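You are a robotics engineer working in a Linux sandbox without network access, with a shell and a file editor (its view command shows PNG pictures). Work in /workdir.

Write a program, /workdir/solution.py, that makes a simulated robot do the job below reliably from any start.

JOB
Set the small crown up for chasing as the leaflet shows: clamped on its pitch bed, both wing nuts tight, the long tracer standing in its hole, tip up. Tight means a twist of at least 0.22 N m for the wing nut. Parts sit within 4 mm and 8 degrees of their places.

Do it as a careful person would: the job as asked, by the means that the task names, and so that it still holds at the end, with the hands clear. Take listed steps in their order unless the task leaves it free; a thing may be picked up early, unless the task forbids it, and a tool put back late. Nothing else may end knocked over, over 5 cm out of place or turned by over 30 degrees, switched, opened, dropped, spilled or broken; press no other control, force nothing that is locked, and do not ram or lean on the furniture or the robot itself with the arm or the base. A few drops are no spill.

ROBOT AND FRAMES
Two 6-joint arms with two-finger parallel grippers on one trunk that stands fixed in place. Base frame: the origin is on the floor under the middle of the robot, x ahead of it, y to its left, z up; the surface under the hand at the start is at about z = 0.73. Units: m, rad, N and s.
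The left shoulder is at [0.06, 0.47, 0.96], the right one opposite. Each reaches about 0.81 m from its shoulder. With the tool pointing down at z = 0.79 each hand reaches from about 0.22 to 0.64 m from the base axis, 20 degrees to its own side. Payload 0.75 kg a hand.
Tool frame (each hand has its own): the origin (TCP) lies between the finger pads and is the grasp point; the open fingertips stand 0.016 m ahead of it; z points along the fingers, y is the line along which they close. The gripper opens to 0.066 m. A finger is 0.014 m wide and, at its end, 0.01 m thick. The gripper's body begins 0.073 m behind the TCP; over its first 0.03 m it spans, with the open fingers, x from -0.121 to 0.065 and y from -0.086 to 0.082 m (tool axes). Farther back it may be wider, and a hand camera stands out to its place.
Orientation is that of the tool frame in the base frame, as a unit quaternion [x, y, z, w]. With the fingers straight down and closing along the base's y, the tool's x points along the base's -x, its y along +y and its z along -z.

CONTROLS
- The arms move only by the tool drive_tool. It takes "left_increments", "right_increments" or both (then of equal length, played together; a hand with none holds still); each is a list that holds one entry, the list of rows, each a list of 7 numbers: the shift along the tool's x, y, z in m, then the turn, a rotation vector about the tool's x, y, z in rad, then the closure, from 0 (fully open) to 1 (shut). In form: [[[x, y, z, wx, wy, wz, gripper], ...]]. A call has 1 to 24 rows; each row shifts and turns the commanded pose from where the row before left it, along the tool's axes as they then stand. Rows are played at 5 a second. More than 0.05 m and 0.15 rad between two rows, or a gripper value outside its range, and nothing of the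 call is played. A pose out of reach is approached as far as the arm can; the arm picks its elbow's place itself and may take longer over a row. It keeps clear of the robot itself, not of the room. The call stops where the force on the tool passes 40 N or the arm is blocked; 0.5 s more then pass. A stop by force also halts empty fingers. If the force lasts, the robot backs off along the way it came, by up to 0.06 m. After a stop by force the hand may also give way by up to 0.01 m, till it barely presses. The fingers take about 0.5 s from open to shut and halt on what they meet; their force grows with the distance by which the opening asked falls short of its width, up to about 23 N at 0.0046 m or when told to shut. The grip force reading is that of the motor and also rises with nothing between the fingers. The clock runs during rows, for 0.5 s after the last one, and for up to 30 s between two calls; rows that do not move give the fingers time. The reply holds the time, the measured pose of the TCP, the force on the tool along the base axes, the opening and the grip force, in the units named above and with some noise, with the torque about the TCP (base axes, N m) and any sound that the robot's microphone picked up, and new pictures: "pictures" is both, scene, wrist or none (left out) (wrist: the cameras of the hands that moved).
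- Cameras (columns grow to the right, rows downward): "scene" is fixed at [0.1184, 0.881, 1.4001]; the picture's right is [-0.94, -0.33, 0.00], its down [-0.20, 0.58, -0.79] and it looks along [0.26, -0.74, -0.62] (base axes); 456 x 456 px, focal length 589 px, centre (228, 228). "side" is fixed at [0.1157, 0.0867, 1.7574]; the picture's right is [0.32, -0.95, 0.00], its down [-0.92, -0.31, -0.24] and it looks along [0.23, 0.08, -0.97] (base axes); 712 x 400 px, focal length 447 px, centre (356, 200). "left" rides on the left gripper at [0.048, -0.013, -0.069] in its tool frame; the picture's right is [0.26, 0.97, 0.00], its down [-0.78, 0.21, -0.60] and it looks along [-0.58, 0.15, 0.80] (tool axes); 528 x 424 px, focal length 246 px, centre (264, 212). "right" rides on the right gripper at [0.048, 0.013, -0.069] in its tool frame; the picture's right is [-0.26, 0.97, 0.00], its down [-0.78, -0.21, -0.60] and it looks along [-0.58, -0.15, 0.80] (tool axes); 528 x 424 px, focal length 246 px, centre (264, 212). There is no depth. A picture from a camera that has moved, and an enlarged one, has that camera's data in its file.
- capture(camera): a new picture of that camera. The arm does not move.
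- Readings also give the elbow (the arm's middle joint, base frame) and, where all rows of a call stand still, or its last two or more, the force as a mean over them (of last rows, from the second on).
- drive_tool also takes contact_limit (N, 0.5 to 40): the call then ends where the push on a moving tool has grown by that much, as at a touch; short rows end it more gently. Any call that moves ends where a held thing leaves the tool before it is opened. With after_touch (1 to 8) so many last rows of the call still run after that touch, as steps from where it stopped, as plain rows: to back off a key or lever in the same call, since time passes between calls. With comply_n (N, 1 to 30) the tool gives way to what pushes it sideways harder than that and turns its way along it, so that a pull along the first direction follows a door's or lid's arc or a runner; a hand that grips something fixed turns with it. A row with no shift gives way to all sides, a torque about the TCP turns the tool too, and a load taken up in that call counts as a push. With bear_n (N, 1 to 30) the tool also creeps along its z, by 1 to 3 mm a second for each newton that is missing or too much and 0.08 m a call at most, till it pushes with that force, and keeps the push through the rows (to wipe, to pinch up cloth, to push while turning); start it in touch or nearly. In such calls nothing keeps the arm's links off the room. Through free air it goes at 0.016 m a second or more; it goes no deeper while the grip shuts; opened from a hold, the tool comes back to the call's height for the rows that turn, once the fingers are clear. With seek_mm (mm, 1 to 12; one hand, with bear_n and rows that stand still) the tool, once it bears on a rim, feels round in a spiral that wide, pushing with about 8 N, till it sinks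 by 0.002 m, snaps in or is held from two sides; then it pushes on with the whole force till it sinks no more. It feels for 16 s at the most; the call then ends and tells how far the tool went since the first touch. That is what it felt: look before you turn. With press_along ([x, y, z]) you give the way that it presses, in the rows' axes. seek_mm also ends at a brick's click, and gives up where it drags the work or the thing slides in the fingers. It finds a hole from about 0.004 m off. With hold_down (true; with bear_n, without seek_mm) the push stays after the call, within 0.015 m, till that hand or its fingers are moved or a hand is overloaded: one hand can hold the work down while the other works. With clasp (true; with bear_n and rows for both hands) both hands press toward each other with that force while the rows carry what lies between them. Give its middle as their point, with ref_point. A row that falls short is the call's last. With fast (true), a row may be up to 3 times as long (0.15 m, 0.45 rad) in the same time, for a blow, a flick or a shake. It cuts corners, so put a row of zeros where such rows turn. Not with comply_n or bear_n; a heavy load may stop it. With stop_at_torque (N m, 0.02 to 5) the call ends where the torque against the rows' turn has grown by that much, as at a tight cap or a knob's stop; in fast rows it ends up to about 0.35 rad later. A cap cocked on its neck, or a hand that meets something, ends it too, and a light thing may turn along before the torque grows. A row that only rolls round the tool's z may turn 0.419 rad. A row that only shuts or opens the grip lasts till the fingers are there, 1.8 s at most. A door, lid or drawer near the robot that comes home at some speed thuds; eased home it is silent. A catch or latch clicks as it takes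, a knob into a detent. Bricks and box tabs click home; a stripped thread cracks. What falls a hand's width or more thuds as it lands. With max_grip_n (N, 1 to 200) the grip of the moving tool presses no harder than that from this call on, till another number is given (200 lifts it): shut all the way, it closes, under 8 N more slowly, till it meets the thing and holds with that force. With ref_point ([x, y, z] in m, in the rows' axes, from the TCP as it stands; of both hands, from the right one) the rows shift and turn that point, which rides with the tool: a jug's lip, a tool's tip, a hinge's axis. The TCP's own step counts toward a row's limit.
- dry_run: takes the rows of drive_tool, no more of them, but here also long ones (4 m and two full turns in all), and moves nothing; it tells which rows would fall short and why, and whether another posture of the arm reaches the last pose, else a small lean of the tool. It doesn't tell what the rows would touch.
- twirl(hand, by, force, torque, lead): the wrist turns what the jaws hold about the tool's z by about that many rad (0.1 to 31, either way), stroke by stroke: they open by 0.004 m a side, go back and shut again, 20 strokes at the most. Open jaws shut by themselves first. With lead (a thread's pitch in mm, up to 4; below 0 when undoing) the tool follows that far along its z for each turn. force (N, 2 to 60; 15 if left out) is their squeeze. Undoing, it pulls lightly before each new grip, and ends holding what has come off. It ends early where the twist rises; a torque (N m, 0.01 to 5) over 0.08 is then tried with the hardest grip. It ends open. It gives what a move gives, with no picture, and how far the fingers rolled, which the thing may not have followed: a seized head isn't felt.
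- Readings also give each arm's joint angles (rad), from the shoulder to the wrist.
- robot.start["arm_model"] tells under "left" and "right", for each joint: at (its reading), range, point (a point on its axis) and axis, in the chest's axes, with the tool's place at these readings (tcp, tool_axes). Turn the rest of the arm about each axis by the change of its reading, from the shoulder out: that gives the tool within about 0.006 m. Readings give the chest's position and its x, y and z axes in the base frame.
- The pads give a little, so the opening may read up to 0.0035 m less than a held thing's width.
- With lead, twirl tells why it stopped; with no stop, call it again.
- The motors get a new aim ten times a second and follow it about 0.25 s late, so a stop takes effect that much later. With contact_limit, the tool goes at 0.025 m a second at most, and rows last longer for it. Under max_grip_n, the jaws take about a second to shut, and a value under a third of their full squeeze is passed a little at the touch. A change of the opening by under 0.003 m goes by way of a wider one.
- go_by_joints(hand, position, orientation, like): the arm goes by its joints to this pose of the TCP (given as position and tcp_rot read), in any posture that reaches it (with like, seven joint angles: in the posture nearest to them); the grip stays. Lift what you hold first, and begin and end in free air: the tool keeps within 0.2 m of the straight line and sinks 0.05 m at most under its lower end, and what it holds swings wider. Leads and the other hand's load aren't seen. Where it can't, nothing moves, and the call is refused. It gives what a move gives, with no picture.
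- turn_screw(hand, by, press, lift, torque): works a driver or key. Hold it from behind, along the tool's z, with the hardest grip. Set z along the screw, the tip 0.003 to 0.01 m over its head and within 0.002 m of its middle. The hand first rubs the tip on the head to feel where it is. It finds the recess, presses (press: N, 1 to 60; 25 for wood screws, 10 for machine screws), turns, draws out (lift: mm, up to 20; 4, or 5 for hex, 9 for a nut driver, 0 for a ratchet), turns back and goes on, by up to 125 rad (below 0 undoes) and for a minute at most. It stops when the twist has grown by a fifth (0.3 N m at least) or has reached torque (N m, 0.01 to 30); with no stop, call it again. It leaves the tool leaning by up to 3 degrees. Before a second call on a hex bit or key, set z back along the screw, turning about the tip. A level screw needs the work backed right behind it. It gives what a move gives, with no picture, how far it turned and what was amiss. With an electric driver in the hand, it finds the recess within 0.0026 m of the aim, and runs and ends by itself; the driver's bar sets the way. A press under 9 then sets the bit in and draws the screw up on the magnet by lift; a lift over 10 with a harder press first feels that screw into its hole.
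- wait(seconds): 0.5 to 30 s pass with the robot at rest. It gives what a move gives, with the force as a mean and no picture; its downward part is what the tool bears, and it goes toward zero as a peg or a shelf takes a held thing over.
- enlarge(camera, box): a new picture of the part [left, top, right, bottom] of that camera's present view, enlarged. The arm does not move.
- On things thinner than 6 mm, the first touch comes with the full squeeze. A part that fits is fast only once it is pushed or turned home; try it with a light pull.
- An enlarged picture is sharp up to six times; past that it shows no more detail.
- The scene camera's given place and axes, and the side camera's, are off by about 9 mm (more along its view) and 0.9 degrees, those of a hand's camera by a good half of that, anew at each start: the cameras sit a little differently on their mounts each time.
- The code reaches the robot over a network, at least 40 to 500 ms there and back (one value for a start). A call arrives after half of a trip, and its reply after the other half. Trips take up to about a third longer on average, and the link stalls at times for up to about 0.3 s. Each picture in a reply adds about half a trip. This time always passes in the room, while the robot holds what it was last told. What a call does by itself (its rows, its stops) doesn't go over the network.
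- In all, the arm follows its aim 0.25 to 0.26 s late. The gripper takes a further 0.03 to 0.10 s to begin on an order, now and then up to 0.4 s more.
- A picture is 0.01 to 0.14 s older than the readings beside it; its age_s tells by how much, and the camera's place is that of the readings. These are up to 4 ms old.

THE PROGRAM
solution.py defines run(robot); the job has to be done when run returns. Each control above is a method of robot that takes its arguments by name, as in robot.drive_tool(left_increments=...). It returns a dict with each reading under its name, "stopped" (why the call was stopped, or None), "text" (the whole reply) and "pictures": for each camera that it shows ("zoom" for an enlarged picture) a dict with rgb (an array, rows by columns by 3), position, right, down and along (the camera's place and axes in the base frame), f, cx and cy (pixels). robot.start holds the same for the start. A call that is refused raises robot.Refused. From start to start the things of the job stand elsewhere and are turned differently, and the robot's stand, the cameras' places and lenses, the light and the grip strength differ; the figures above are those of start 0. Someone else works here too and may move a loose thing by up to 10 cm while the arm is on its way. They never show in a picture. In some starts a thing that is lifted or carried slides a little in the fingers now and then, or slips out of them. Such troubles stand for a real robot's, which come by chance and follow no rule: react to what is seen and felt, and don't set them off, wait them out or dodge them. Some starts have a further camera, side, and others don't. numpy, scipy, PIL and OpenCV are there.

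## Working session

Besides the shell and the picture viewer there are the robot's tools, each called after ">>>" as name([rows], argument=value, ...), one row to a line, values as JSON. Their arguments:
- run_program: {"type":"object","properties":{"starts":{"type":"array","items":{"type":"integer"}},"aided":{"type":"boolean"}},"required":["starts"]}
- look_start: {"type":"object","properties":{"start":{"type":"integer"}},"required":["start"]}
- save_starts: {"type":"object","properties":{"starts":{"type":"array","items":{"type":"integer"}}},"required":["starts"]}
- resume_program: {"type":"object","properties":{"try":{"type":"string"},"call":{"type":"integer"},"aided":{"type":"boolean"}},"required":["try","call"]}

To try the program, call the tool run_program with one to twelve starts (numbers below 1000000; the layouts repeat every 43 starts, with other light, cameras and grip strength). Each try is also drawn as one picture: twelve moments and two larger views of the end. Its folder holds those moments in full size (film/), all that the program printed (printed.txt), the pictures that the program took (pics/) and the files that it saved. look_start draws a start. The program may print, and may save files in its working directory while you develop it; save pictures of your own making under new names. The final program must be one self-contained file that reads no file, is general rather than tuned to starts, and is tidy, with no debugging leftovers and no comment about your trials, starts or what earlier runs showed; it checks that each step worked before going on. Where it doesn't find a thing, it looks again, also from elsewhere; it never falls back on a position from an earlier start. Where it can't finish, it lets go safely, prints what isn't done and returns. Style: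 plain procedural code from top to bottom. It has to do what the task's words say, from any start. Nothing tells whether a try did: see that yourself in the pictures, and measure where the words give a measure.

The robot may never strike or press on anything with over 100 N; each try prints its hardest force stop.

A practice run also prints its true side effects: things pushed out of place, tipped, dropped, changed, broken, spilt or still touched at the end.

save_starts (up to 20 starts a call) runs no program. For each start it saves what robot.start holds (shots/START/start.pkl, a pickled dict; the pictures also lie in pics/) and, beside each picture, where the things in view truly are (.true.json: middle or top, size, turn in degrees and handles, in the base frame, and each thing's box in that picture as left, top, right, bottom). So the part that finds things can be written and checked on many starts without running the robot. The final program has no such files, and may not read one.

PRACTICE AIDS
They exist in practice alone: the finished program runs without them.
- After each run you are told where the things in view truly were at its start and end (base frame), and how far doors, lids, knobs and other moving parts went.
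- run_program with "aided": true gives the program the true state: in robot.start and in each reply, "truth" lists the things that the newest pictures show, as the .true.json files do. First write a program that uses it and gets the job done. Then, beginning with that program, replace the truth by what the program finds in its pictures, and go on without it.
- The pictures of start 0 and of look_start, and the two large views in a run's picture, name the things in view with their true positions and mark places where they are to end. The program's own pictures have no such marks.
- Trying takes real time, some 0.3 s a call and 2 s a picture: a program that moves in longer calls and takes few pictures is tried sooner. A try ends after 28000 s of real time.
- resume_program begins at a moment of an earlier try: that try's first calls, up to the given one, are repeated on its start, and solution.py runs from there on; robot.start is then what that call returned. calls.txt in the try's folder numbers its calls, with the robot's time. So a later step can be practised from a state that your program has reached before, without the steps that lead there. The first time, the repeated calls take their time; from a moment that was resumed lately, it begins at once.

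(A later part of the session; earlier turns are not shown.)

```bash
cd /workdir; cat src/d_arm.py src/e_room.py src/f_move.py src/g_look.py
```

```text
# ---------------------------------------------------------------- the arms: kinematics and calibration

UPPER, CRANK, FOREARM, WRIST = 0.3, 0.06, 0.3, 0.2
LOWEST = np.array([-2.9, -1.7, 0.45, -2.85, 0.25, -2.92])
HIGHEST = np.array([2.9, 1.22, 2.95, 2.85, 2.1, 2.92])
DOWN = np.diag([-1.0, 1, -1, 1])
# How far off may be: the six joints' zeros, the hand's camera on its mount, and the arm's foot in the work frame.
DOUBT = np.r_[0.06, 0.01, 0.01, 0.05, 0.04, 0.04, [0.006] * 3, [0.009] * 3, 0.03, 0.03, 0.006, 0.001, 0.001]
WOBBLE = np.diag([0.0004] * 3 + [0.0015] * 3) ** 2

ARMS = {}
NOW = {}


def links(hand, angles):
    """The frames of the six joints and of the tool, from the shoulder."""
    side = SIDE[hand]
    frames = [spin(2, side * angles[0])]
    for step in (spin(1, angles[1]), shift(CRANK, 0, UPPER) @ spin(1, angles[2]),
                 shift(z=FOREARM) @ spin(2, side * angles[3]), spin(1, angles[4]), spin(2, side * angles[5]),
                 shift(z=WRIST)):
        frames.append(frames[-1] @ step)
    return frames


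def solve_angles(hand, poses):
    """The joint angles that bring the tool to poses given from the shoulder; the arm is straight where too far."""
    wrist = poses[..., :3, 3] - WRIST * poses[..., :3, 2]
    upper, crank = np.hypot(UPPER, CRANK), np.arctan2(CRANK, UPPER)
    bend = np.arccos(np.clip((norm(wrist) ** 2 - upper ** 2 - FOREARM ** 2) / (2 * upper * FOREARM), -1, 1))
    heading = np.arctan2(wrist[..., 1], wrist[..., 0])
    lean = (np.arctan2(norm(wrist[..., :2]), wrist[..., 2])
            - np.arctan2(FOREARM * np.sin(bend), upper + FOREARM * np.cos(bend)))
    along = np.stack([np.sin(lean + bend) * np.cos(heading), np.sin(lean + bend) * np.sin(heading),
                      np.cos(lean + bend)], -1)
    across = np.stack([-np.sin(heading), np.cos(heading), 0 * heading], -1)
    rest = np.stack([np.cross(across, along), across, along], -2) @ poses[..., :3, :3]
    side = SIDE[hand]
    return np.stack([side * heading, lean - crank, bend + crank, side * np.arctan2(rest[..., 1, 2], rest[..., 0, 2]),
                     np.arccos(np.clip(rest[..., 2, 2], -1, 1)), side * np.arctan2(rest[..., 2, 1], -rest[..., 2, 0])],
                    -1)


def read_angles(hand):
    return np.array(NOW[hand + '_joint angles'])[[0, 1, 3, 4, 5, 6]]


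def read_tool(hand):
    """The tool's pose as the motors tell it, from the shoulder."""
    pose = shift(*(NOW[hand + '_position'] - ARMS[hand]['shoulder']))
    pose[:3, :3] = Rotation.from_quat(NOW[hand + '_tcp_rot']).as_matrix()
    return pose


def read_camera(hand, picture):
    pose = shift(*(picture['position'] - ARMS[hand]['shoulder']))
    pose[:3, :3] = Rotation.from_matrix(np.array([picture[k] for k in ('right', 'down', 'along')]).T).as_matrix()
    return pose


def foot(hand, errors):
    return nudged(ARMS[hand]['foot'], np.r_[errors[12:], 0])


def heading(hand, place):
    """The way from the arm's shoulder to a place, as an angle in the work frame."""
    x, y = np.asarray(place)[:2] - ARMS[hand]['foot'][:2, 3]
    return np.arctan2(y, x)


def true_tool(hand, angles):
    """Where the tool truly is, in the work frame, when the joints read these angles."""
    errors = ARMS[hand]['errors']
    return foot(hand, errors) @ links(hand, angles + errors[:6])[-1]


def tool(hand):
    angles = read_angles(hand)
    return true_tool(hand, angles) @ inv(links(hand, angles)[-1]) @ read_tool(hand)


def angles_for(hand, poses):
    """The joint readings at which the tool truly has these poses in the work frame."""
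    errors = ARMS[hand]['errors']
    return solve_angles(hand, inv(foot(hand, errors)) @ poses) - errors[:6]


def in_range(angles):
    return ((angles > LOWEST) & (angles < HIGHEST)).all(-1)


def mount(hand):
    """The hand's camera in the tool's frame."""
    return ARMS[hand]['mount'] @ to_pose(ARMS[hand]['errors'][6:12])


def true_camera(hand, shot, errors):
    """The camera's true pose for a shot: the joint readings, and the camera as read in the tool's frame at them."""
    angles, camera = shot
    return foot(hand, errors) @ links(hand, angles + errors[:6])[-1] @ camera @ to_pose(errors[6:12])


def camera_slopes(hand, shot):
    """The camera's pose, and how each of the arm's errors moves it, as a motion about the work frame's origin."""
    errors = ARMS[hand]['errors']
    camera = true_camera(hand, shot, errors)
    moves = [true_camera(hand, shot, errors + step) @ inv(camera) for step in np.eye(len(errors)) * 1e-6]
    return camera, np.array([[*move[:3, 3], move[2, 1], move[0, 2], move[1, 0]] for move in moves]).T / 1e-6


def learn_errors(hand):
    """Finds the arm's errors from all its sightings of the base."""
    arm = ARMS[hand]
    for turn in range(2):
        information, pull = np.diag(DOUBT ** -2), -arm['errors'] / DOUBT ** 2
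        for shot, seen, weight in arm['sightings']:
            camera, slopes = camera_slopes(hand, shot)
            miss = to_six(seen @ inv(camera))
            if turn:
                weight = weight / (1 + (miss @ weight @ miss / 25) ** 2)
            information, pull = information + slopes.T @ weight @ slopes, pull + slopes.T @ weight @ miss
        arm['spread'] = np.linalg.inv(information)
        arm['errors'] = arm['errors'] + arm['spread'] @ pull


def note_sighting(hand, shot, seen, information):
    weight = np.linalg.inv(np.linalg.inv(information + 1e-3 * np.eye(6)) + WOBBLE)
    sightings = ARMS[hand]['sightings']
    sightings.append((shot, seen, weight))
    del sightings[12:-12]
    learn_errors(hand)


def set_up_arms(start):
    NOW.update(start)
    for hand in HANDS:
        ARMS[hand] = arm = dict(shoulder=start['chest position'] + np.array([0.06, -0.47 * SIDE[hand], 0]),
                                errors=np.zeros(len(DOUBT)), spread=np.diag(DOUBT ** 2), sightings=[],
                                grip=0.0, held=None, trim=np.zeros(6), adrift=True)
        arm['foot'] = shift(*arm['shoulder'])
        arm['aim'] = read_tool(hand)
        arm['mount'] = inv(read_tool(hand)) @ read_camera(hand, start['pictures'][hand])


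# ---------------------------------------------------------------- keeping clear

ROOM = [block(BOARD_X, BOARD_Y, (-60, 0)), block((-150, 700), (-900, 900), (-90, TABLE_Z)),
        block((-150, 700), (440, 900), (-90, 130)),
        solid([(x, y, z) for x, z in ((228, TABLE_Z), (360, 250), (450, TABLE_Z)) for y in (-300, 300)])]
ROOM += [lathed(((7.5, 103), (7.5, 123.8)), x, y) for x, y in STUDS]
TRUNK = [solid([(x, y, z) for x, z in ((0, 600), (170, 600), (170, 865), (150, 930), (100, 960), (0, 960))
                for y in (-700, 700)])]
TRUNK += [block((0, 135), (y - 100, y + 100), (900, 1050)) for y in (-470, 470)]
THINGS = {}


def skin(corners, spacing):
    """Points all over the six-sided body with these eight corners (mm)."""
    corners = np.array(corners, float).reshape(2, 2, 2, 3)
    counts = [int(norm(np.diff(corners, axis=axis)).max() / spacing) + 2 for axis in range(3)]
    shares = [np.linspace((1, 0), (0, 1), count) for count in counts]
    points = np.einsum('ai,bj,ck,ijkd->abcd', *shares, corners)
    outer = np.ones(counts, bool)
    outer[1:-1, 1:-1, 1:-1] = False
    return points[outer] * MM


def box_skin(xs, ys, zs, spacing=14):
    return skin([(x, y, z) for x in xs for y in ys for z in zs], spacing)


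FINGER_SKIN = np.vstack([skin([(x, y, z) for z, xs, ys in ((16, (-7, 7), (0, 10)), (-28, (-19, 16), (0, 21)))
                               for x in xs for y in ys], 8), skin(FINGER[1], 8)])
BODY_SKIN = np.vstack([box_skin((-25, 25), (-86, 86), (-88, -72), 11), box_skin((-32, 32), (-86, 86), (-135, -88), 12),
                       box_skin((-35, 35), (-35, 35), (-235, -135), 24), box_skin((25, 65), (-26, 26), (-92, -66), 11),
                       box_skin((-121, -35), (-32, 32), (-150, -88))])


def hand_skin(gap):
    return np.vstack([BODY_SKIN, FINGER_SKIN + (0, gap / 2, 0), FINGER_SKIN * (1, -1, 1) - (0, gap / 2, 0)])


def shape_skin(shape):
    """Points on a thing's outside: its corners, and more along its long edges."""
    points = [part['corners'][::1 + len(part['corners']) // 40] for part in shape if part['faces'] is not None]
    for edge in np.concatenate([part['edges'] for part in shape]):
        if norm(edge[1] - edge[0]) > 0.02:
            points.append(np.linspace(edge[0], edge[1], int(norm(edge[1] - edge[0]) / 0.008)))
    return np.vstack(points)


def obstacles(but=None):
    """The convex parts of all that stands about, each with its box in the work frame."""
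    bodies = [(ROOM + BASE + STANDS, np.eye(4)), (TRUNK, ARMS['left']['foot'] @ shift(*-ARMS['left']['shoulder']))]
    bodies += [(thing['shape'], thing['pose']) for thing in THINGS.values()
               if thing is not but and thing['pose'] is not None]
    return [part for shape, pose in bodies for part in placed_parts(shape, pose)]


def placed_parts(shape, pose):
    corners = [(part['faces'], apply(pose, part['corners'])) for part in shape if part['faces'] is not None]
    return [(faces @ inv(pose), points.min(0), points.max(0)) for faces, points in corners]


def clearance(points, parts, enough=0.03):
    """How near the points come to the parts, up to `enough`."""
    low, high, nearest = points.min(0) - enough, points.max(0) + enough, enough
    for faces, part_low, part_high in parts:
        if (part_low < high).all() and (part_high > low).all():
            near = points[((points > part_low - enough) & (points < part_high + enough)).all(1)]
            if len(near):
                nearest = min(nearest, (near @ faces[:, :3].T + faces[:, 3]).max(1).min())
    return nearest


def moving_skin(hand):
    """The hand as it is now, with what it holds."""
    held = ARMS[hand]['held']
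    points = hand_skin(NOW[hand + '_finger_gap'])
    return points if held is None else np.vstack([points, apply(held['in_hand'], shape_skin(held['shape']))])


# ---------------------------------------------------------------- moving

ROBOT = {}


def call(control, **arguments):
    reply = getattr(ROBOT['robot'], control)(**arguments)
    NOW.update(reply)
    return reply


def grip_for(gap):
    return float(np.clip(1 - gap / 0.066, 0, 1))


def play(hand, aims, rest=0, **options):
    """Leads the commanded pose through the aims, a row each; tells whether the arm went all the way."""
    arm = ARMS[hand]
    aims = [arm['aim'], *aims]
    rows = [[*to_six(inv(start) @ end).tolist(), arm['grip']] for start, end in zip(aims, aims[1:])]
    rows += [[0, 0, 0, 0, 0, 0, arm['grip']]] * rest
    for first in range(0, len(rows), 24):
        reply = call('drive_tool', **{hand + '_increments': [rows[first:first + 24]]}, **options)
        if reply['stopped'] or 'out of reach' in reply['text']:
            arm.update(aim=read_tool(hand), adrift=True)
            return False
    arm['aim'] = aims[-1]
    return True


def tie_aim(hand):
    """Makes the robot's commanded pose the same as the one noted here again, after a stop has left that in doubt."""
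    arm = ARMS[hand]
    if arm['adrift']:
        try:
            call('go_by_joints', hand=hand, position=(arm['aim'][:3, 3] + arm['shoulder']).tolist(),
                 orientation=Rotation.from_matrix(arm['aim'][:3, :3]).as_quat().tolist(),
                 like=NOW[hand + '_joint angles'])
            arm['adrift'] = False
        except ROBOT['robot'].Refused:
            pass


def set_grip(hand, grip, **options):
    ARMS[hand]['grip'] = grip
    return play(hand, [], rest=1, **options)


def play_angles(hand, waypoints, stride=0.04, turn=0.14, **options):
    """Leads the commanded joint angles through the waypoints, in rows no longer than a stride and a turn."""
    aims, start = [], solve_angles(hand, ARMS[hand]['aim'])
    for end in waypoints:
        count = 1
        while True:
            poses = [links(hand, angles)[-1] for angles in np.linspace(start, end, count + 1)]
            steps = np.array([between(a, b) for a, b in zip(poses, poses[1:])])
            excess = max(norm(steps[:, :3]).max() / stride, norm(steps[:, 3:]).max() / turn,
                         np.abs(end - start).max() / count / 0.2)
            if excess <= 1:
                break
            count = max(count + 1, int(count * excess))
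        aims += poses[1:]
        start = end
    return play(hand, aims, **options)


def dead_band(hand, angles):
    """The middle and half width of the band by which each joint's command leads its reading, for sag and friction."""
    reach = norm((links(hand, angles)[5] @ shift(z=0.06))[:2, 3])
    middle = np.array([0, 9 - 38 * reach, 2, 0, -3.5, 0]) * MM + ARMS[hand]['trim']
    return middle, np.array([4, 30 * reach - 2, 7, 2.5, 2.5, 4]) * MM


def follow(hand, waypoints, learn=True, **options):
    """Takes the joints' readings through the waypoints, commanding as much beyond each as friction holds them back."""
    arm = ARMS[hand]
    start = at = solve_angles(hand, read_tool(hand))
    lead, commands = solve_angles(hand, arm['aim']) - at, []
    for angles in waypoints:
        middle, half = dead_band(hand, angles)
        change = angles - at
        way = np.sign(change) * (np.abs(change) > 0.0008)
        edge = middle + way * half * np.where(np.abs(change) > 0.02, 1, 0.75)
        short = ((edge - lead) * way > 0) | (np.abs(change) > 0.02)
        lead, at = np.where(short, edge, lead), angles
        commands.append(np.maximum(angles + lead, LOWEST - 0.1))
    went = play_angles(hand, commands, **options)
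    if went and learn:
        at = solve_angles(hand, read_tool(hand))
        moved = ((at - start) * way > 0.003) | (np.abs(change) > 0.02)
        arm['trim'] = np.clip(arm['trim'] + 0.4 * moved * (commands[-1] - at - middle - way * half), -0.05, 0.05)
    return went


def slide(hand, goal, stride=0.012, **options):
    """Moves the tool along a straight line."""
    start = tool(hand)
    way = between(start, goal)
    count = int(max(norm(way[:3]) / stride, norm(way[3:]) / 0.1)) + 1
    poses = np.array([nudged(start, way * share) for share in np.arange(1, count + 1) / count])
    return follow(hand, angles_for(hand, poses), **options)


def settle(hand, goal, within=0.001, tries=6, point=(0, 0, 0)):
    """Corrects the tool's pose till a point that rides with it is within so much of its place; returns the miss."""
    for attempt in range(tries + 1):
        miss = apply(goal, point) - apply(tool(hand), point)
        turned = norm(between(tool(hand), goal)[3:])
        if attempt == tries or (norm(miss * (1, 1, 0.6)) < within and turned < 12 * within):
            return miss
        slide(hand, goal, rest=1)


def swung(aim, turn):
    """The commanded pose turned at the wrist, whose joints follow small steps far better than those of the arm."""
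    return aim @ shift(z=-WRIST) @ to_pose([0, 0, 0, *turn]) @ shift(z=WRIST)


def wiggle(hand):
    """Leads the fingertips round a small circle, so that a part that presses on a rim finds its way in."""
    aim, angles = ARMS[hand]['aim'], np.arange(0, 541, 60) * DEG
    play(hand, [swung(aim, (0.012 * np.cos(angle), 0.012 * np.sin(angle), 0)) for angle in angles] + [aim])


def lower(hand, goal, point, guided=0.0, wiggle_over=np.inf):
    """Sinks to a pose in short steps, the wrist keeping a point over its place but for the last, guided stretch.

    It ends there, or where the tool presses on something; returns how far above its place the point stays.
    """
    lag, drags, wiggles = 0.0, [], 2
    for _ in range(40):
        now = tool(hand)
        at = apply(now, point)
        miss = apply(goal, point) - at
        push = NOW[hand + '_force'][2] - (np.median(drags) if drags else 3)
        stalled = lag > 0.03 or (lag > 0.003 and push > 4.5) or (lag > 0 and push > 10)
        if miss[2] > -0.0008 or (stalled and not (wiggles and wiggle_over < -miss[2] < guided + 0.008)):
            break
        if stalled:
            wiggles -= 1
            wiggle(hand)
            lag = max(lag - (at - apply(tool(hand), point))[2], 0)
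            continue
        step = np.clip(-miss[2], 0.0015, 0.003)
        moves = np.cross(now[:3, :2].T, at - apply(now, (0, 0, -WRIST))).T
        turn = np.r_[0.85 * np.linalg.solve(moves[:2], miss[:2]), 0.6 * between(now, goal)[3:] @ now[:3, 2]]
        turn = np.clip(turn, -0.025, 0.025) * (-miss[2] > guided)
        if not play(hand, [raised(hand, swung(ARMS[hand]['aim'], turn), -max(step + moves[2] @ turn[:2], step / 2))]):
            lag = 0.0
            break
        sunk = at[2] - apply(tool(hand), point)[2]
        lag = lag + step - sunk if sunk < 0.4 * step else 0.0
        if lag == 0:
            drags.append(NOW[hand + '_force'][2])
    height = (apply(tool(hand), point) - apply(goal, point))[2]
    if lag > 0.003:
        play(hand, [raised(hand, ARMS[hand]['aim'], lag - 0.001)])
    return height


def raised(hand, aim, by):
    """The commanded pose shifted so that the tool truly goes straight up."""
    return shift(*(read_tool(hand) @ inv(tool(hand)))[:3, 2] * by) @ aim


def roll(hand, angle, step=0.41, **options):
    """Turns the wrist alone, till its joint is commanded to this angle about the tool's z."""
    aim = ARMS[hand]['aim']
    by = angle - SIDE[hand] * solve_angles(hand, aim)[5]
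    count = int(abs(by) / step) + 1
    return play(hand, [aim @ spin(2, by * (k + 1) / count) for k in range(count)], **options)


def route(hand, goal):
    """Joint waypoints to the goal angles that keep the hand and its load clear, rising no more than needed."""
    start, points, parts = read_angles(hand), moving_skin(hand), obstacles()

    def room(angles):
        return clearance(apply(true_tool(hand, angles), points), parts)

    def free(begin, end, least):
        count = int(np.abs(end - begin) @ (0.6, 0.6, 0.5, 0.25, 0.25, 0.13) / 0.015) + 3
        return all(room(angles) > least for angles in np.linspace(begin, end, count)[1:-1])

    rise = np.array([0, -1, 0, 0, 0, 0])
    at_start, at_goal = min(room(start), 0.018) - 0.003, min(room(goal), 0.018) - 0.003
    if free(start, goal, min(at_start, at_goal, 0.015) if np.abs(goal - start).max() < 0.3 else 0.018):
        return [goal]
    for height in (0.05, 0.1, 0.16, 0.24, 0.33, 0.45, 0.6):
        for up, down in ((height, 0), (0, height), (height, height / 3), (height / 3, height), (height, height)):
            first, second = start + up * rise, goal + down * rise
            if free(first, second, 0.02) and free(start, first, at_start) and free(second, goal, at_goal):
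                return [first] * (up > 0) + [second] * (down > 0) + [goal]
    return None


def travel(hand, goal, **options):
    """Takes the tool to a pose by a clear way; tells whether it got there."""
    angles = angles_for(hand, goal)
    waypoints = route(hand, angles) if in_range(angles) else None
    if waypoints is None:
        return False
    tie_aim(hand)
    stride = 0.04 if ARMS[hand]['held'] is None else 0.025
    return follow(hand, waypoints, stride=stride, rest=1, **options)


def park(hand):
    """Puts the arm up and out of the way, on its own side."""
    angles = np.array([0.15, -0.35, 1.95, 0, 1.45, 0.15])
    if np.abs(read_angles(hand) - angles)[:3].max() > 0.1:
        travel(hand, true_tool(hand, angles))


# ---------------------------------------------------------------- looking

# Colours against the board's, as the middle and half width of redness, yellowness and log brightness.
COLOURS = {'red': ((0.52, -0.25, -0.3), (0.19, 0.2, 1.2)), 'wood': ((0.205, 0.155, 0.15), (0.07, 0.075, 1.0)),
           'brass': ((0.25, 0.72, -0.3), (0.32, 0.47, 1.4)), 'silver': ((0.05, 0.08, 0.7), (0.07, 0.085, 1.0)),
           'pitch': ((0.05, 0.04, -1.1), (0.055, 0.075, 1.15)), 'steel': ((0.045, 0.095, -0.3), (0.07, 0.08, 0.9))}


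def log_colour(rgb):
    red, green, blue = np.moveaxis(np.log(rgb + 8), -1, 0)
    return np.stack([red - green, 2 * green - red - blue, (red + green + blue) / 3], -1)


def likeness(view, colour, pixels):
    middle, width = COLOURS[colour]
    off = (log_colour(sample(view['rgb'], pixels)) - view['board'] - middle) / width
    return np.exp(-(off ** 4).sum(-1))


def grid(xs, ys, z, spacing):
    x, y = np.meshgrid(np.arange(*xs, spacing), np.arange(*ys, spacing), indexing='ij')
    return np.stack([x, y, np.full(x.shape, z)], -1)


def balance(hand, view):
    """Notes the board's colour in this view, or keeps the last one where little of the board is seen."""
    points = grid((-0.14, 0.21), (-0.36, 0.36), 0, 0.008).reshape(-1, 3)
    points = points[in_sight(view, points)]
    board = ARMS[hand].setdefault('board', np.array([-0.025, 0.015, 4.83]))
    if len(points) > 30:
        colours = log_colour(sample(view['rgb'], project(view, points)[None]))[0]
        for width in ((0.1, 0.12, 0.6), (0.03, 0.04, 0.5)):
            near = colours[(np.abs(colours - board) < width).all(1)]
            board = np.median(near, 0) if len(near) > 25 else board
    ARMS[hand]['board'] = view['board'] = board


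def aim_view(hand, view):
    """Gives the view its camera's true pose, and the fingers that hide part of it."""
    view['camera'] = true_camera(hand, view['shot'], ARMS[hand]['errors'])
    view['tool'] = view['camera'] @ inv(mount(hand))
    view['hiding'] = fingers_at(view['tool'], NOW[hand + '_finger_gap'])


def read_view(hand, picture):
    view, angles = make_view(picture, None), read_angles(hand)
    view['shot'] = angles, inv(links(hand, angles)[-1]) @ read_camera(hand, picture)
    aim_view(hand, view)
    balance(hand, view)
    return view


def past(view, but=None):
    """The view with the base and the known things added to what hides part of it."""
    bodies = [] if but is BASE else [(BASE, np.eye(4))]
    for thing in THINGS.values():
        if thing is not but and thing['pose'] is not None:
            bodies.append((thing['shape'], thing['pose']))
    for hand in HANDS:
        held = ARMS[hand]['held']
        if held is not None and held is not but:
            bodies.append((held['shape'], tool(hand) @ held['in_hand']))
    return dict(view, hiding=view['hiding'] + bodies)


def sight_base(hand, view):
    """Fits the base in the view and learns the arm's errors from it; tells whether the base was found."""
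    camera, slopes = camera_slopes(hand, view['shot'])
    spread = slopes @ ARMS[hand]['spread'] @ slopes.T + 4 * WOBBLE
    seen = past(view, BASE)
    pixels, _, moves = edge_points(seen, BASE, np.eye(4))
    if len(pixels) < 100:
        return False
    doubt = np.sqrt(((moves @ spread) * moves).sum(1).mean())
    fits = []
    for roll in ((-3, 0, 3) if doubt > 4 else (0,)):
        base = camera @ spin(2, roll * DEG) @ inv(camera)
        if doubt > 2:
            du, dv = best_slide(seen, BASE, base, int(min(4 * doubt, 60)))[0] * 0.85 / view['f']
            base = camera @ to_pose([0, 0, 0, -dv, du, 0]) @ inv(camera) @ base
        fits.append(fit(seen, BASE, base, spread, (12, 6, 4, 3) if doubt > 2 else (6, 3, 3)))
    base, (share, _), information = max(fits, key=lambda found: found[1])
    if share < 0.62:
        return False
    note_sighting(hand, view['shot'], inv(base) @ camera, information)
    aim_view(hand, view)
    balance(hand, view)
    return True


def snap(hand):
    """A view from where the hand is."""
    return read_view(hand, call('capture', camera=hand)['pictures'][hand])


def close_up(hand, view, points, most=4):
    """An enlarged view of these points, if that is worth a picture."""
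    size = np.array(view['rgb'].shape[1::-1])
    pixels = project(view, points)
    zoom = min(most, *(size / (np.ptp(pixels, axis=0) + 24)))
    if zoom < 1.5:
        return view
    corner = np.clip((pixels.min(0) + pixels.max(0) - size / zoom) / 2, 0, size - size / zoom)
    box = [int(side) for side in (*corner, *(corner + size / zoom))]
    return read_view(hand, call('enlarge', camera=hand, box=box)['pictures']['zoom'])


def view_pose(hand, target, distance, roll=None, lean=0.0, swing=0.0, above=0.02):
    """The tool pose, of those that are reached and clear, that best sees the target from this far.

    Roll is the tool's heading in the work frame; lean and swing tip it away from the shoulder and across that way.
    """
    out = heading(hand, target)
    rolls = out + np.arange(-150, 151, 30) * DEG if roll is None else roll + np.array([0, -20, 20, -40, 40]) * DEG
    sight = apply(mount(hand), distance * np.array([0, -np.sin(21 * DEG), np.cos(21 * DEG)]))
    poses, costs = [], []
    for extra in np.arange(-10, 51, 6) * DEG:
        for turn in rolls:
            pose = spin(2, out) @ spin(1, -lean - extra) @ spin(0, swing) @ spin(2, turn - out) @ DOWN
            poses.append(shift(*target) @ pose @ shift(*-sight))
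            costs.append(2 * abs(extra) + (0 if roll is None else abs(turn - roll)))
    angles = angles_for(hand, np.array(poses))
    costs = costs + 0.1 * np.abs(angles - read_angles(hand)).max(1)
    points, parts = moving_skin(hand), obstacles()
    for k in np.argsort(costs):
        if in_range(angles[k]) and clearance(apply(poses[k], points), parts, above) >= above:
            return poses[k]
    return None


def look(hand, target, distance, **options):
    """Goes to look at a point and returns the view, or None where the arm cannot."""
    pose = view_pose(hand, np.asarray(target, float), distance, **options)
    if pose is None or not travel(hand, pose):
        return None
    return snap(hand)


def spot_base(views, floor):
    """The base's rough pose, from where the views show its red wood near the floor pose; None if they do not."""
    plane = apply(floor, grid((-0.35, 0.35), (-0.6, 0.6), 0.031, 0.005))
    red = np.zeros(plane.shape[:2], np.float32)
    for view in views:
        seen = in_sight(view, plane.reshape(-1, 3)).reshape(red.shape)
        red += seen * (2 * likeness(view, 'red', project(view, plane)) - 1)
    around = grid((-0.17, 0.171), (-0.17, 0.171), 0, 0.005)
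    best = (0.3, None)
    for yaw in np.arange(-90, 90, 3) * DEG:
        outside = (np.abs(apply(spin(2, -yaw), around))[..., :2] - (0.085, 0.12)).max(-1)
        kernel = np.where(outside < 0, 1.0, np.where(outside < 0.025, -0.5, 0))
        votes = cv2.filter2D(red, -1, kernel / np.abs(kernel).sum(), borderType=cv2.BORDER_CONSTANT)
        if votes.max() > best[0]:
            x, y, _ = plane.reshape(-1, 3)[votes.argmax()]
            best = (votes.max(), shift(x, y, floor[2, 3]) @ spin(2, yaw))
    return best[1]


def find_base(start):
    """Looks for the base, sweeping the arms over the table if need be, and makes its frame the work frame."""
    views = [read_view(hand, start['pictures'][hand]) for hand in HANDS]
    for hand, turn in ((None, 0), ('left', 0.6), ('right', 0.6), ('left', 1.0), ('right', 1.0), ('left', 0.2)):
        if hand:
            park(OTHER[hand])
            tie_aim(hand)
            follow(hand, [np.array([turn, 0.2, 1.35, 0, 1.45, 0])], rest=1)
            views.append(snap(hand))
        base = spot_base(views, shift(0.45, 0, 0.7445))
        if base is not None:
            for arm in ARMS.values():
                arm['foot'] = inv(base) @ arm['foot']
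            return True
    return False


def calibrate(hand):
    """Learns the arm's errors by looking at the base from many sides; tells whether they are known well enough."""
    arm = ARMS[hand]
    park(OTHER[hand])
    for distance, roll, lean, swing in ((0.36, 0, 0, 0), (0.33, 70, 0, 12), (0.27, 130, 15, 25), (0.26, 10, 35, 0),
                                        (0.27, -130, 15, -25), (0.3, -70, 0, -12), (0.22, 0, 0, 0),
                                        (0.33, 40, 20, -20), (0.33, -40, 20, 20), (0.3, 100, 0, 0), (0.3, -100, 0, 0)):
        view = look(hand, (0, 0.015, 0.04), distance, roll=heading(hand, (0, 0)) + roll * DEG, lean=lean * DEG,
                    swing=swing * DEG, above=0.05)
        base = None if view is None or arm['sightings'] else spot_base([view], np.eye(4))
        if base is not None:
            arm['foot'] = inv(base) @ arm['foot']
            aim_view(hand, view)
        if view is not None:
            sight_base(hand, view)
        if len(arm['sightings']) >= 7:
            break
    return len(arm['sightings']) >= 4
```

```bash
cd /workdir; cat src/h_parts.py src/i_find.py
```

```text
# ---------------------------------------------------------------- the loose parts: how they rest, are held and end

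PINCH = np.array([0, 0, 10]) * MM
ALONG_X = spin(2, 90 * DEG) @ DOWN
LYING = spin(1, 90 * DEG)
TIPPED = spin(0, 99 * DEG)
# Let go on the rim of its hub like this, a nut falls upright.
ON_RIM = shift(z=0.0032) @ spin(0, 20 * DEG)


def pinches(point, way, width, lean, cost=0.0, slack=20, deep=16, step=10, flips=(0, 180), swings=(0,), squares=False,
            rough=False):
    """Grasps at a point of a part (mm), the open fingertips reaching no more than `deep` below it.

    `way` turns the upright tool into the part's frame. From there it leans in the fingers' plane by up to `lean`
    degrees and swings across it. 'approach' is the tool's pose on the lying part and 'tool' that on the held one; they
    differ where flat sides square the part in the fingers. A rough grasp leaves in doubt how the part sits in them,
    and only serves to bring it to a better place.
    """
    gap, grasps = min(width + slack, 66), []
    tips = np.array(oblong((-7, 7), (-gap / 2 - 10, gap / 2 + 10), 6))
    for angle, swing, flip in itertools.product(range(-lean, lean + 1, step), swings, flips):
        turn = spin(1, angle * DEG) @ spin(0, swing * DEG)
        frame = shift(*np.array(point) * MM) @ way @ shift(z=min(deep - apply(turn, tips)[:, 2].max(), 0) * MM) @ turn
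        grip = spin(2, flip * DEG) @ shift(*-PINCH)
        grasps.append(dict(approach=frame @ grip, tool=frame @ spin(0, -swing * squares * DEG) @ grip,
                           width=width * MM, gap=gap * MM, cost=cost, rough=rough))
    return grasps


def turns(pose, count):
    return [pose @ spin(2, 2 * np.pi * k / count) for k in range(count)]


BED_GRASPS = [*pinches((0, 0, 22), ALONG_X, 55.6, 50),
              *pinches((0, -8, 22), ALONG_X, 55.6, 20, 0.3),
              *pinches((0, 0, 17), ALONG_X, 55.6, 40, 3, step=20, swings=(-10, 10), squares=True)]
CROWN_GRASPS = [*pinches((0, 0, 14), LYING, 57.5, 40),
                *pinches((0, 0, 14), LYING, 57.5, 40, 2, step=20, swings=(-15, 15))]
BAR_GRASPS = [*pinches((-34, 0, 6.5), DOWN, 24, 50, deep=7.5, flips=[0]),
              *pinches((34, 0, 6.5), DOWN, 24, 50, deep=7.5, flips=[180]),
              *pinches((0, 0, 6.5), DOWN, 24, 40, 1.5, deep=7.5),
              *(grasp for x in (-60, 60) for grasp in pinches((x, 0, 6.5), DOWN, 24, 40, 2.5, 14, 7.5, 20)),
              *(grasp for x in (-45, 0, 45)
                for grasp in pinches((x, 0, 6.5), DOWN, 24, 30, 3, 11, 8, 15, swings=(-11, 11), squares=True))]
NUT_GRASPS = [*pinches((0, 0, 17), ALONG_X, 40.8, 50, 0, 16),
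              *pinches((0, 0, 8.5), DOWN, 17.5, 50, 0.5, 16, 7),
              *(grasp for yaw in (-22, 22)
                for grasp in pinches((0, 0, 8.5), spin(2, yaw * DEG) @ DOWN, 17.5, 45, 1.2, 20, 7, 15)),
              *(grasp for yaw in (-45, 45)
                for grasp in pinches((0, 0, 8.5), spin(2, yaw * DEG) @ DOWN, 17.5, 45, 1.5, 28, 7, 15, rough=True)),
              *(grasp for x in (-15.5, 15.5) for grasp in pinches((x, 0, 17), DOWN, 3.8, 45, 2.5, 12, 15, 15,
                                                                  swings=(-35, -18, 18, 35), squares=True, rough=True)),
              *pinches((0, 0, 17), inv(TIPPED) @ ALONG_X, 40.8, 55, 0.8, 12, 5.2, rough=True),
              *(grasp for yaw in range(-60, 61, 30) for grasp in
                pinches((0, 0, 9), inv(TIPPED) @ spin(2, yaw * DEG) @ DOWN, 20, 45, 3, 28, 7, 15, rough=True))]
TRACER_GRASPS = [grasp for way in (LYING, spin(2, -90 * DEG) @ LYING) for grasp in (
    *pinches((0, 0, -2), way, 9.8, 55, deep=3.6, step=5),
    *pinches((0, 0, -30), way, 9.8, 40, 2, 14, 3.6, 20),
    *pinches((0, 0, 18), way, 9.8, 40, 2, 14, 3.6, 20),
    *pinches((0, 0, -2), way, 9.8, 40, 3, 10, 3.6, 20, swings=(-12, 12), squares=True))]

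# rests: how a part lies on a flat top; perches: how on its stands; footprint: the half sizes of what it stands on;
# sure: the score from which a fit counts as the part; mouth: how far over its place it meets what it is set into;
# foot: its point that goes in first; play: how far over its place it may be let go; marks: the points that have to be
# within the leeway of their places.
KINDS = {
    'bed': dict(shape=BED, colour='pitch', grasps=BED_GRASPS, rests=[np.eye(4)], perches=[], footprint=(0.028, 0.055),
                sure=0.5, zoom=4, mouth=0.008, foot=(0, 0, 0), play=0.004,
                marks=oblong((-0.028, 0.028), (-0.055, 0.055), 0), leeway=0.0038),
    'crown': dict(shape=CROWN, colour='silver', grasps=CROWN_GRASPS, rests=[shift(z=0.0265) @ spin(1, 80 * DEG)],
                  perches=[shift(z=0.035) @ LYING], footprint=(0.05, 0.05), sure=0.45, zoom=1, mouth=0.012,
                  foot=(0, 0, 0), play=0.005, marks=[(0, 0, -0.025), (0, 0, 0.025)], leeway=0.0035),
    'bar': dict(shape=BAR, colour='wood', grasps=BAR_GRASPS, rests=[shift(z=0.003)], perches=[shift(z=0.012)],
                footprint=(0.03, 0.012), sure=0.55, zoom=4, mouth=0.021, foot=(0, 0, 0), play=0.005,
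                marks=[(-0.068, 0, 0), (0.068, 0, 0)], leeway=0.003),
    'nut': dict(shape=NUT, colour='brass', grasps=NUT_GRASPS, rests=[np.eye(4), shift(z=0.0092) @ TIPPED], perches=[],
                footprint=(0.012, 0.012), sure=0.48, zoom=4, mouth=0.002, foot=(0, 0, 0), play=0.001,
                marks=[(0, 0, 0)], leeway=0.0026),
    'tracer': dict(shape=TRACER, colour='steel', grasps=TRACER_GRASPS, rests=turns(shift(z=0.0049) @ LYING, 4)[:2],
                   perches=[shift(z=0.019) @ LYING], footprint=(0.047, 0.005), sure=0.48, zoom=4, mouth=0.021,
                   foot=(0, 0, -0.047), play=0.008, marks=[(0, 0, -0.02)], leeway=0.004),
}


def inner_points(shape, low, high):
    """About 300 points spread through the shape."""
    points = np.random.default_rng(0).uniform(low, high, (4000, 3))
    depths = [(points @ part['faces'][:, :3].T + part['faces'][:, 3]).max(1) for part in shape
              if part['faces'] is not None]
    return points[np.min(depths, 0) < -0.0008][:300]


def new_thing(name, kind):
    shape = KINDS[kind]['shape']
    corners = np.vstack([part['corners'] for part in shape])
    low, high = corners.min(0), corners.max(0)
    THINGS[name] = dict(KINDS[kind], name=name, kind=kind, pose=None, last=None, seated=False,
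                        middle=(low + high) / 2, size=norm(high - low) / 2, inner=inner_points(shape, low, high))
    return THINGS[name]


# ---------------------------------------------------------------- finding the loose parts

BENCH = np.array([[-0.15, -0.52], [0.27, 0.385]])


def spread_of(axes, shifts, turns):
    """The covariance of a nudge with these doubts (mm, degrees) along the axes of a pose."""
    frame = np.kron(np.eye(2), axes[:3, :3])
    return frame @ np.diag(np.r_[np.array(shifts) * MM, np.array(turns) * DEG] ** 2) @ frame.T


def corners_of(thing, pose):
    return apply(pose, np.vstack([part['corners'] for part in thing['shape']]))


def middle_of(thing, pose):
    return apply(pose, thing['middle'])


def paint(size, outlines):
    """The mask of the convex hulls of these sets of pixels."""
    mask = np.zeros(size, np.uint8)
    for pixels in outlines:
        cv2.fillConvexPoly(mask, cv2.convexHull(np.round(np.clip(pixels, -1e5, 1e5) * 8).astype(np.int32)), 1, shift=3)
    return mask


def solids_at(shape, pose):
    return [apply(pose, part['corners']) for part in shape if part['faces'] is not None]


def colour_map(view, colour):
    """For each pixel: 1 where it has the colour, -1 where it has not, and 0 where the fingers are."""
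    if colour not in view:
        size = view['rgb'].shape[:2]
        fingers = [project(view, corners) for shape, pose in view['hiding'][:2] for corners in solids_at(shape, pose)]
        free = 1 - cv2.dilate(paint(size, fingers), np.ones((5, 5)))
        view[colour] = ((2 * likeness(view, colour, np.mgrid[:size[1], :size[0]].T) - 1) * free).astype(np.float32)
    return view[colour]


def stencil(outlines, rim_width):
    """Weights that sum a colour map over these outlines (px round their middle) less a rim round them."""
    half = int(max(np.abs(pixels).max() for pixels in outlines)) + rim_width + 2
    inside = paint((2 * half + 1,) * 2, [pixels + half for pixels in outlines])
    around = cv2.dilate(inside, cv2.getStructuringElement(cv2.MORPH_ELLIPSE, (2 * rim_width + 1,) * 2)) - inside
    return np.float32(0.62 * inside / inside.sum() - 0.38 * around / around.sum())


def cast(view, points, height):
    """Where the camera's rays through the points meet the level plane at this height."""
    eye = view['camera'][:3, 3]
    return eye + (points - eye) * (height - eye[2]) / (points[..., 2:] - eye[2])


def colour_plan(view, colour, plane):
    """The colour map as it falls on a level grid; 0 where that is out of view or seen at too flat an angle."""
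    pixels = project(view, plane).astype(np.float32)
    alike = cv2.remap(colour_map(view, colour), pixels[..., 0], pixels[..., 1], cv2.INTER_LINEAR)
    return alike * (unit(view['camera'][:3, 3] - plane)[..., 2] > 0.5)


def spot(view, thing, spacing=0.003):
    """The places where the view shows the part's colour in about its outline, each with its vote, best first."""
    plane = grid((-0.22, 0.33), (-0.58, 0.45), middle_of(thing, thing['rests'][0])[2], spacing)
    alike = colour_plan(view, thing['colour'], plane)
    for other in THINGS.values():
        if other is not thing and other['pose'] is not None and other['kind'] == thing['kind']:
            alike[norm(plane - cast(view, middle_of(other, other['pose']), plane[0, 0, 2])) < 0.024] = -1
    votes = np.full(alike.shape, -1.0)
    for rest in thing['rests']:
        for pose in turns(np.eye(4), 24):
            outlines = [(corners - middle_of(thing, pose @ rest))[:, 1::-1] / spacing
                        for corners in solids_at(thing['shape'], pose @ rest)]
            votes = np.maximum(votes, cv2.filter2D(alike, -1, stencil(outlines, 3), borderType=cv2.BORDER_CONSTANT))
    votes[((plane[..., :2] < BENCH[0]) | (plane[..., :2] > BENCH[1])).any(-1)] = -1
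    places = []
    while votes.max() > 0.15 and len(places) < 4:
        places.append((votes.max(), plane.reshape(-1, 3)[votes.argmax()]))
        votes[norm(plane - places[-1][1]) < max(thing['size'], 0.035)] = -1
    return places


def ground(points):
    """The height of the table, the board, the base or a stand under each point."""
    heights = np.full(len(points), TABLE_Z * MM)
    for part in [ROOM[0], BASE[0], *STANDS]:
        low, high = part['corners'].min(0), part['corners'].max(0)
        under = ((points > low) & (points < high))[:, :2].all(1)
        heights[under] = np.maximum(heights[under], high[2])
    return heights


def proposals(view, thing, place, reach=0.022):
    """The ways in which the part may lie near this place that best fill its colour in the view."""
    spacing, half = thing['size'] / 40, 1.6 * thing['size'] + reach + 0.008
    plane = place + grid((-half, half), (-half, half), 0, spacing)
    alike, near = colour_plan(view, thing['colour'], plane), norm(plane - place) < reach
    levels = np.unique(ground(plane[::4, ::4].reshape(-1, 3)))
    ways = [(level, shift(z=level) @ rest) for level in levels for rest in thing['rests']]
    ways += [(None, perch) for perch in thing['perches'] if ((levels > 0.005) & (levels < 0.025)).any()]
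    found = []
    for level, rest in ways:
        middle = middle_of(thing, rest)
        for turn in turns(np.eye(4), 36):
            pose = shift(*cast(view, place, middle[2])) @ turn @ shift(*-middle) @ rest
            outlines = [(cast(view, corners, place[2]) - place)[:, 1::-1] / spacing
                        for corners in solids_at(thing['shape'], pose)]
            votes = cv2.filter2D(alike, -1, stencil(outlines, int(0.005 / spacing) + 1))[near]
            pose = shift(*cast(view, plane[near][votes.argmax()], middle[2])) @ turn @ shift(*-middle) @ rest
            under = ground(apply(pose, thing['inner']))
            if level is None or ((under > level).mean() < 0.1 and (under == level).mean() > 0.3):
                found.append((votes.max(), pose))
    return [pose for _, pose in sorted(found, key=lambda pair: -pair[0])[:16]]


def colour_share(view, thing, pose):
    """How much of what the view shows of the part in this pose has the part's colour."""
    points = apply(pose, thing['inner'])
    points = points[in_sight(view, points)]
    return likeness(view, thing['colour'], project(view, points)[None]).mean() if len(points) > 10 else 0.0


def match(view, thing, poses, spread, reaches):
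    """Fits the part from each of these poses; returns how well it agrees with the view and its pose, best first.

    Colour counts only for a part that lies loose: on the clamp or in the fingers, metal mirrors what is near.
    """
    seen, found = past(view, thing), []
    loose = not thing['seated'] and all(arm['held'] is not thing for arm in ARMS.values())
    for pose in poses:
        pose, shares, _ = fit(seen, thing['shape'], pose, spread, reaches)
        found.append((np.mean(shares) * (min(1, 0.2 + 2 * colour_share(seen, thing, pose)) if loose else 1), pose))
    return sorted(found, key=lambda pair: -pair[0])


def shade(view, pose, points):
    """The log brightness at these points of a part (mm), and which of them are in sight."""
    points = apply(pose, np.array(points) * MM)
    return log_colour(sample(view['rgb'], project(view, points)[None]))[0, :, 2], in_sight(view, points)


def hollow_sign(view, pose):
    """How much more the shading varies where the bed's hollow should be wide than at the same place turned round."""
    varies = []
    for way in (1, -1):
        rows = [shade(view, pose, [(x, way * y, 29.7) for x in range(-22, 23, 2)]) for y in range(14, 43, 2)]
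        shades, seen = np.array(rows).swapaxes(0, 1)
        flat = np.median(shade(view, pose, [(x, way * 49, 29.7) for x in range(-22, 23, 2)])[0])
        outer = np.abs(np.arange(-22, 23, 2)) > 16
        telling = (outer | (np.arange(14, 43, 2)[:, None] > 36)) & (seen > 0)
        varies.append(np.abs(shades - flat)[telling].mean() if telling.sum() > 30 else np.nan)
    return np.nan_to_num(np.log(varies[0] / varies[1]))


def tip_sign(view, pose):
    """How much more the tracer lightens where its tip should begin than at the same place turned round."""
    near = apply(inv(pose), view['camera'][:3, 3])
    face = 4.5 * np.sign(near[:2]) * (np.abs(near[:2]) == np.abs(near[:2]).max())
    steps = []
    for way in (1, -1):
        shades, seen = shade(view, pose, [(*face * (1 - (z > 26) * 0.25), way * z) for z in (19, 21, 23, 29, 31, 33)])
        steps.append(abs(shades[3:].mean() - shades[:3].mean()) if seen.all() else 0.0)
    return 4 * (steps[0] - steps[1])


SIGNS = {'bed': (hollow_sign, spin(2, np.pi)), 'tracer': (tip_sign, spin(0, np.pi))}
LEVEL = spread_of(np.eye(4), (6, 6, 1), (0.8, 0.8, 8))
LEANING = spread_of(np.eye(4), (6, 6, 5), (7, 7, 8))


def refit(hand, view, thing, fits):
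    """Refines the best rough fits on an enlarged view: as the part is supposed to lie, or leaning if it clearly does.

    A nut on its side rocks onto either wing; its pose is given with the wings level, as it is to be gripped.
    """
    near = close_up(hand, view, corners_of(thing, fits[0][1]), thing['zoom'])
    level = match(near, thing, [pose for _, pose in fits[:6]], LEVEL, (12, 6, 4, 3))
    leaning = level[:3]
    for reaches in ((12, 8, 6), (8, 4, 3)):
        leaning = match(near, thing, [pose for _, pose in leaning], LEANING, reaches)
    margin = 0.05 if thing['kind'] == 'bar' or level[0][0] < 0.55 else 0.15
    score, pose = leaning[0] if leaning[0][0] > level[0][0] + margin else level[0]
    if thing['kind'] == 'nut' and abs(pose[2, 2]) < 0.5:
        pose = pose @ spin(2, -np.arctan2(pose[2, 0], pose[2, 1]))
    return near, score, pose


def study(hand, view, thing, place):
    """The part's pose, if the view shows the whole of it near this place and tells its way round; else None."""
    fits = match(view, thing, proposals(view, thing, place), LEVEL, (8, 4, 3))
    if not fits or fits[0][0] < 0.6 * thing['sure']:
        return None
    near, score, pose = refit(hand, view, thing, fits)
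    if score < thing['sure'] or in_sight(view, apply(pose, thing['inner'])).mean() < 0.85:
        return None
    if thing['kind'] not in SIGNS:
        return pose
    sign, turned_round = SIGNS[thing['kind']]
    sign = sign(past(near, thing), pose)
    return None if abs(sign) < 0.45 else pose if sign > 0 else pose @ turned_round


def confirm(hand, thing, others=()):
    """Fits the part where it is supposed to be, or in one of the other poses; forgets its pose if it is not there."""
    view = snap(hand)
    starts = [shift(x, y) @ thing['pose'] for x, y in ((0, 0), (0.006, 0), (-0.006, 0), (0, 0.006), (0, -0.006))]
    _, score, pose = refit(hand, view, thing, match(view, thing, [*starts, *others], LEVEL, (12, 6, 4, 3)))
    if score > 0.85 * thing['sure']:
        thing['pose'] = pose
    else:
        forget(thing)
    return thing['pose'] is not None


def forget(thing):
    thing.update(last=middle_of(thing, thing['pose']), pose=None, seated=False)


def free_hand(place):
    """The nearer of the hands that hold nothing, opened, with the other one out of the way."""
    hand = min(HANDS, key=lambda hand: norm(ARMS[hand]['foot'][:2, 3] - place[:2]) + (ARMS[hand]['held'] is not None))
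    park(OTHER[hand])
    ARMS[hand]['grip'] = 0.0
    return hand


def examine(thing, place):
    """Looks for the part near this place from close by, from up to three sides; tells whether it was found."""
    hand = free_hand(place)
    for turn in (0, 90, -90):
        view = look(hand, place, 0.21, roll=heading(hand, place) + turn * DEG if turn else None)
        if view is not None:
            spots = [spotted for _, spotted in spot(view, thing) if norm((spotted - place)[:2]) < 0.13]
            if not spots:
                return False
            place = spots[0]
            thing['pose'] = study(hand, view, thing, place)
            if thing['pose'] is not None:
                return True
    return False


def overview(x, y, turn):
    hand = free_hand(np.array([x, y]))
    view = look(hand, (x, y, 0), 0.33, roll=heading(hand, (x, y)) + turn * DEG, above=0.08)
    if view is not None:
        sight_base(hand, view)
    return view


SWEEPS = ([(0.12, 0.25, 50), (0, 0.25, -50), (0, -0.25, 50), (0.12, -0.25, -50)],
          [(0.16, 0.05, -40), (-0.05, 0.1, 100), (0, 0.3, 130), (-0.05, -0.1, -100), (0.05, -0.4, 0), (0.16, -0.05, 40)],
          [(0.1, 0.15, -120), (-0.05, 0.2, 0), (0, 0, 0), (-0.05, -0.2, 0), (0.15, -0.35, 110), (0.1, -0.15, 120)])


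def find(things):
    """Looks for these parts, first where they were last and then all over the bench; tells whether all were found."""
    for thing in things:
        if thing['pose'] is None and thing['last'] is not None:
            examine(thing, thing['last'])
    for sweep in SWEEPS:
        missing = [thing for thing in things if thing['pose'] is None]
        views = [overview(*target) for target in sweep if missing]
        for thing in missing:
            spots = [pair for view in views if view is not None for pair in spot(view, thing)]
            tried = []
            for _, place in sorted(spots, key=lambda pair: -pair[0]):
                if thing['pose'] is None and len(tried) < 3 and all(norm(place - other) > 0.05 for other in tried):
                    tried.append(place)
                    examine(thing, place)
    return all(thing['pose'] is not None for thing in things)


def look_round(place):
    """Finds anew the loose parts that lay near this place, as one of them may have been moved."""
    near = [thing for thing in THINGS.values() if thing['pose'] is not None and not thing['seated']
            and norm((middle_of(thing, thing['pose']) - place)[:2]) < thing['size'] + 0.15]
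    for thing in near:
        forget(thing)
        find([thing])
```

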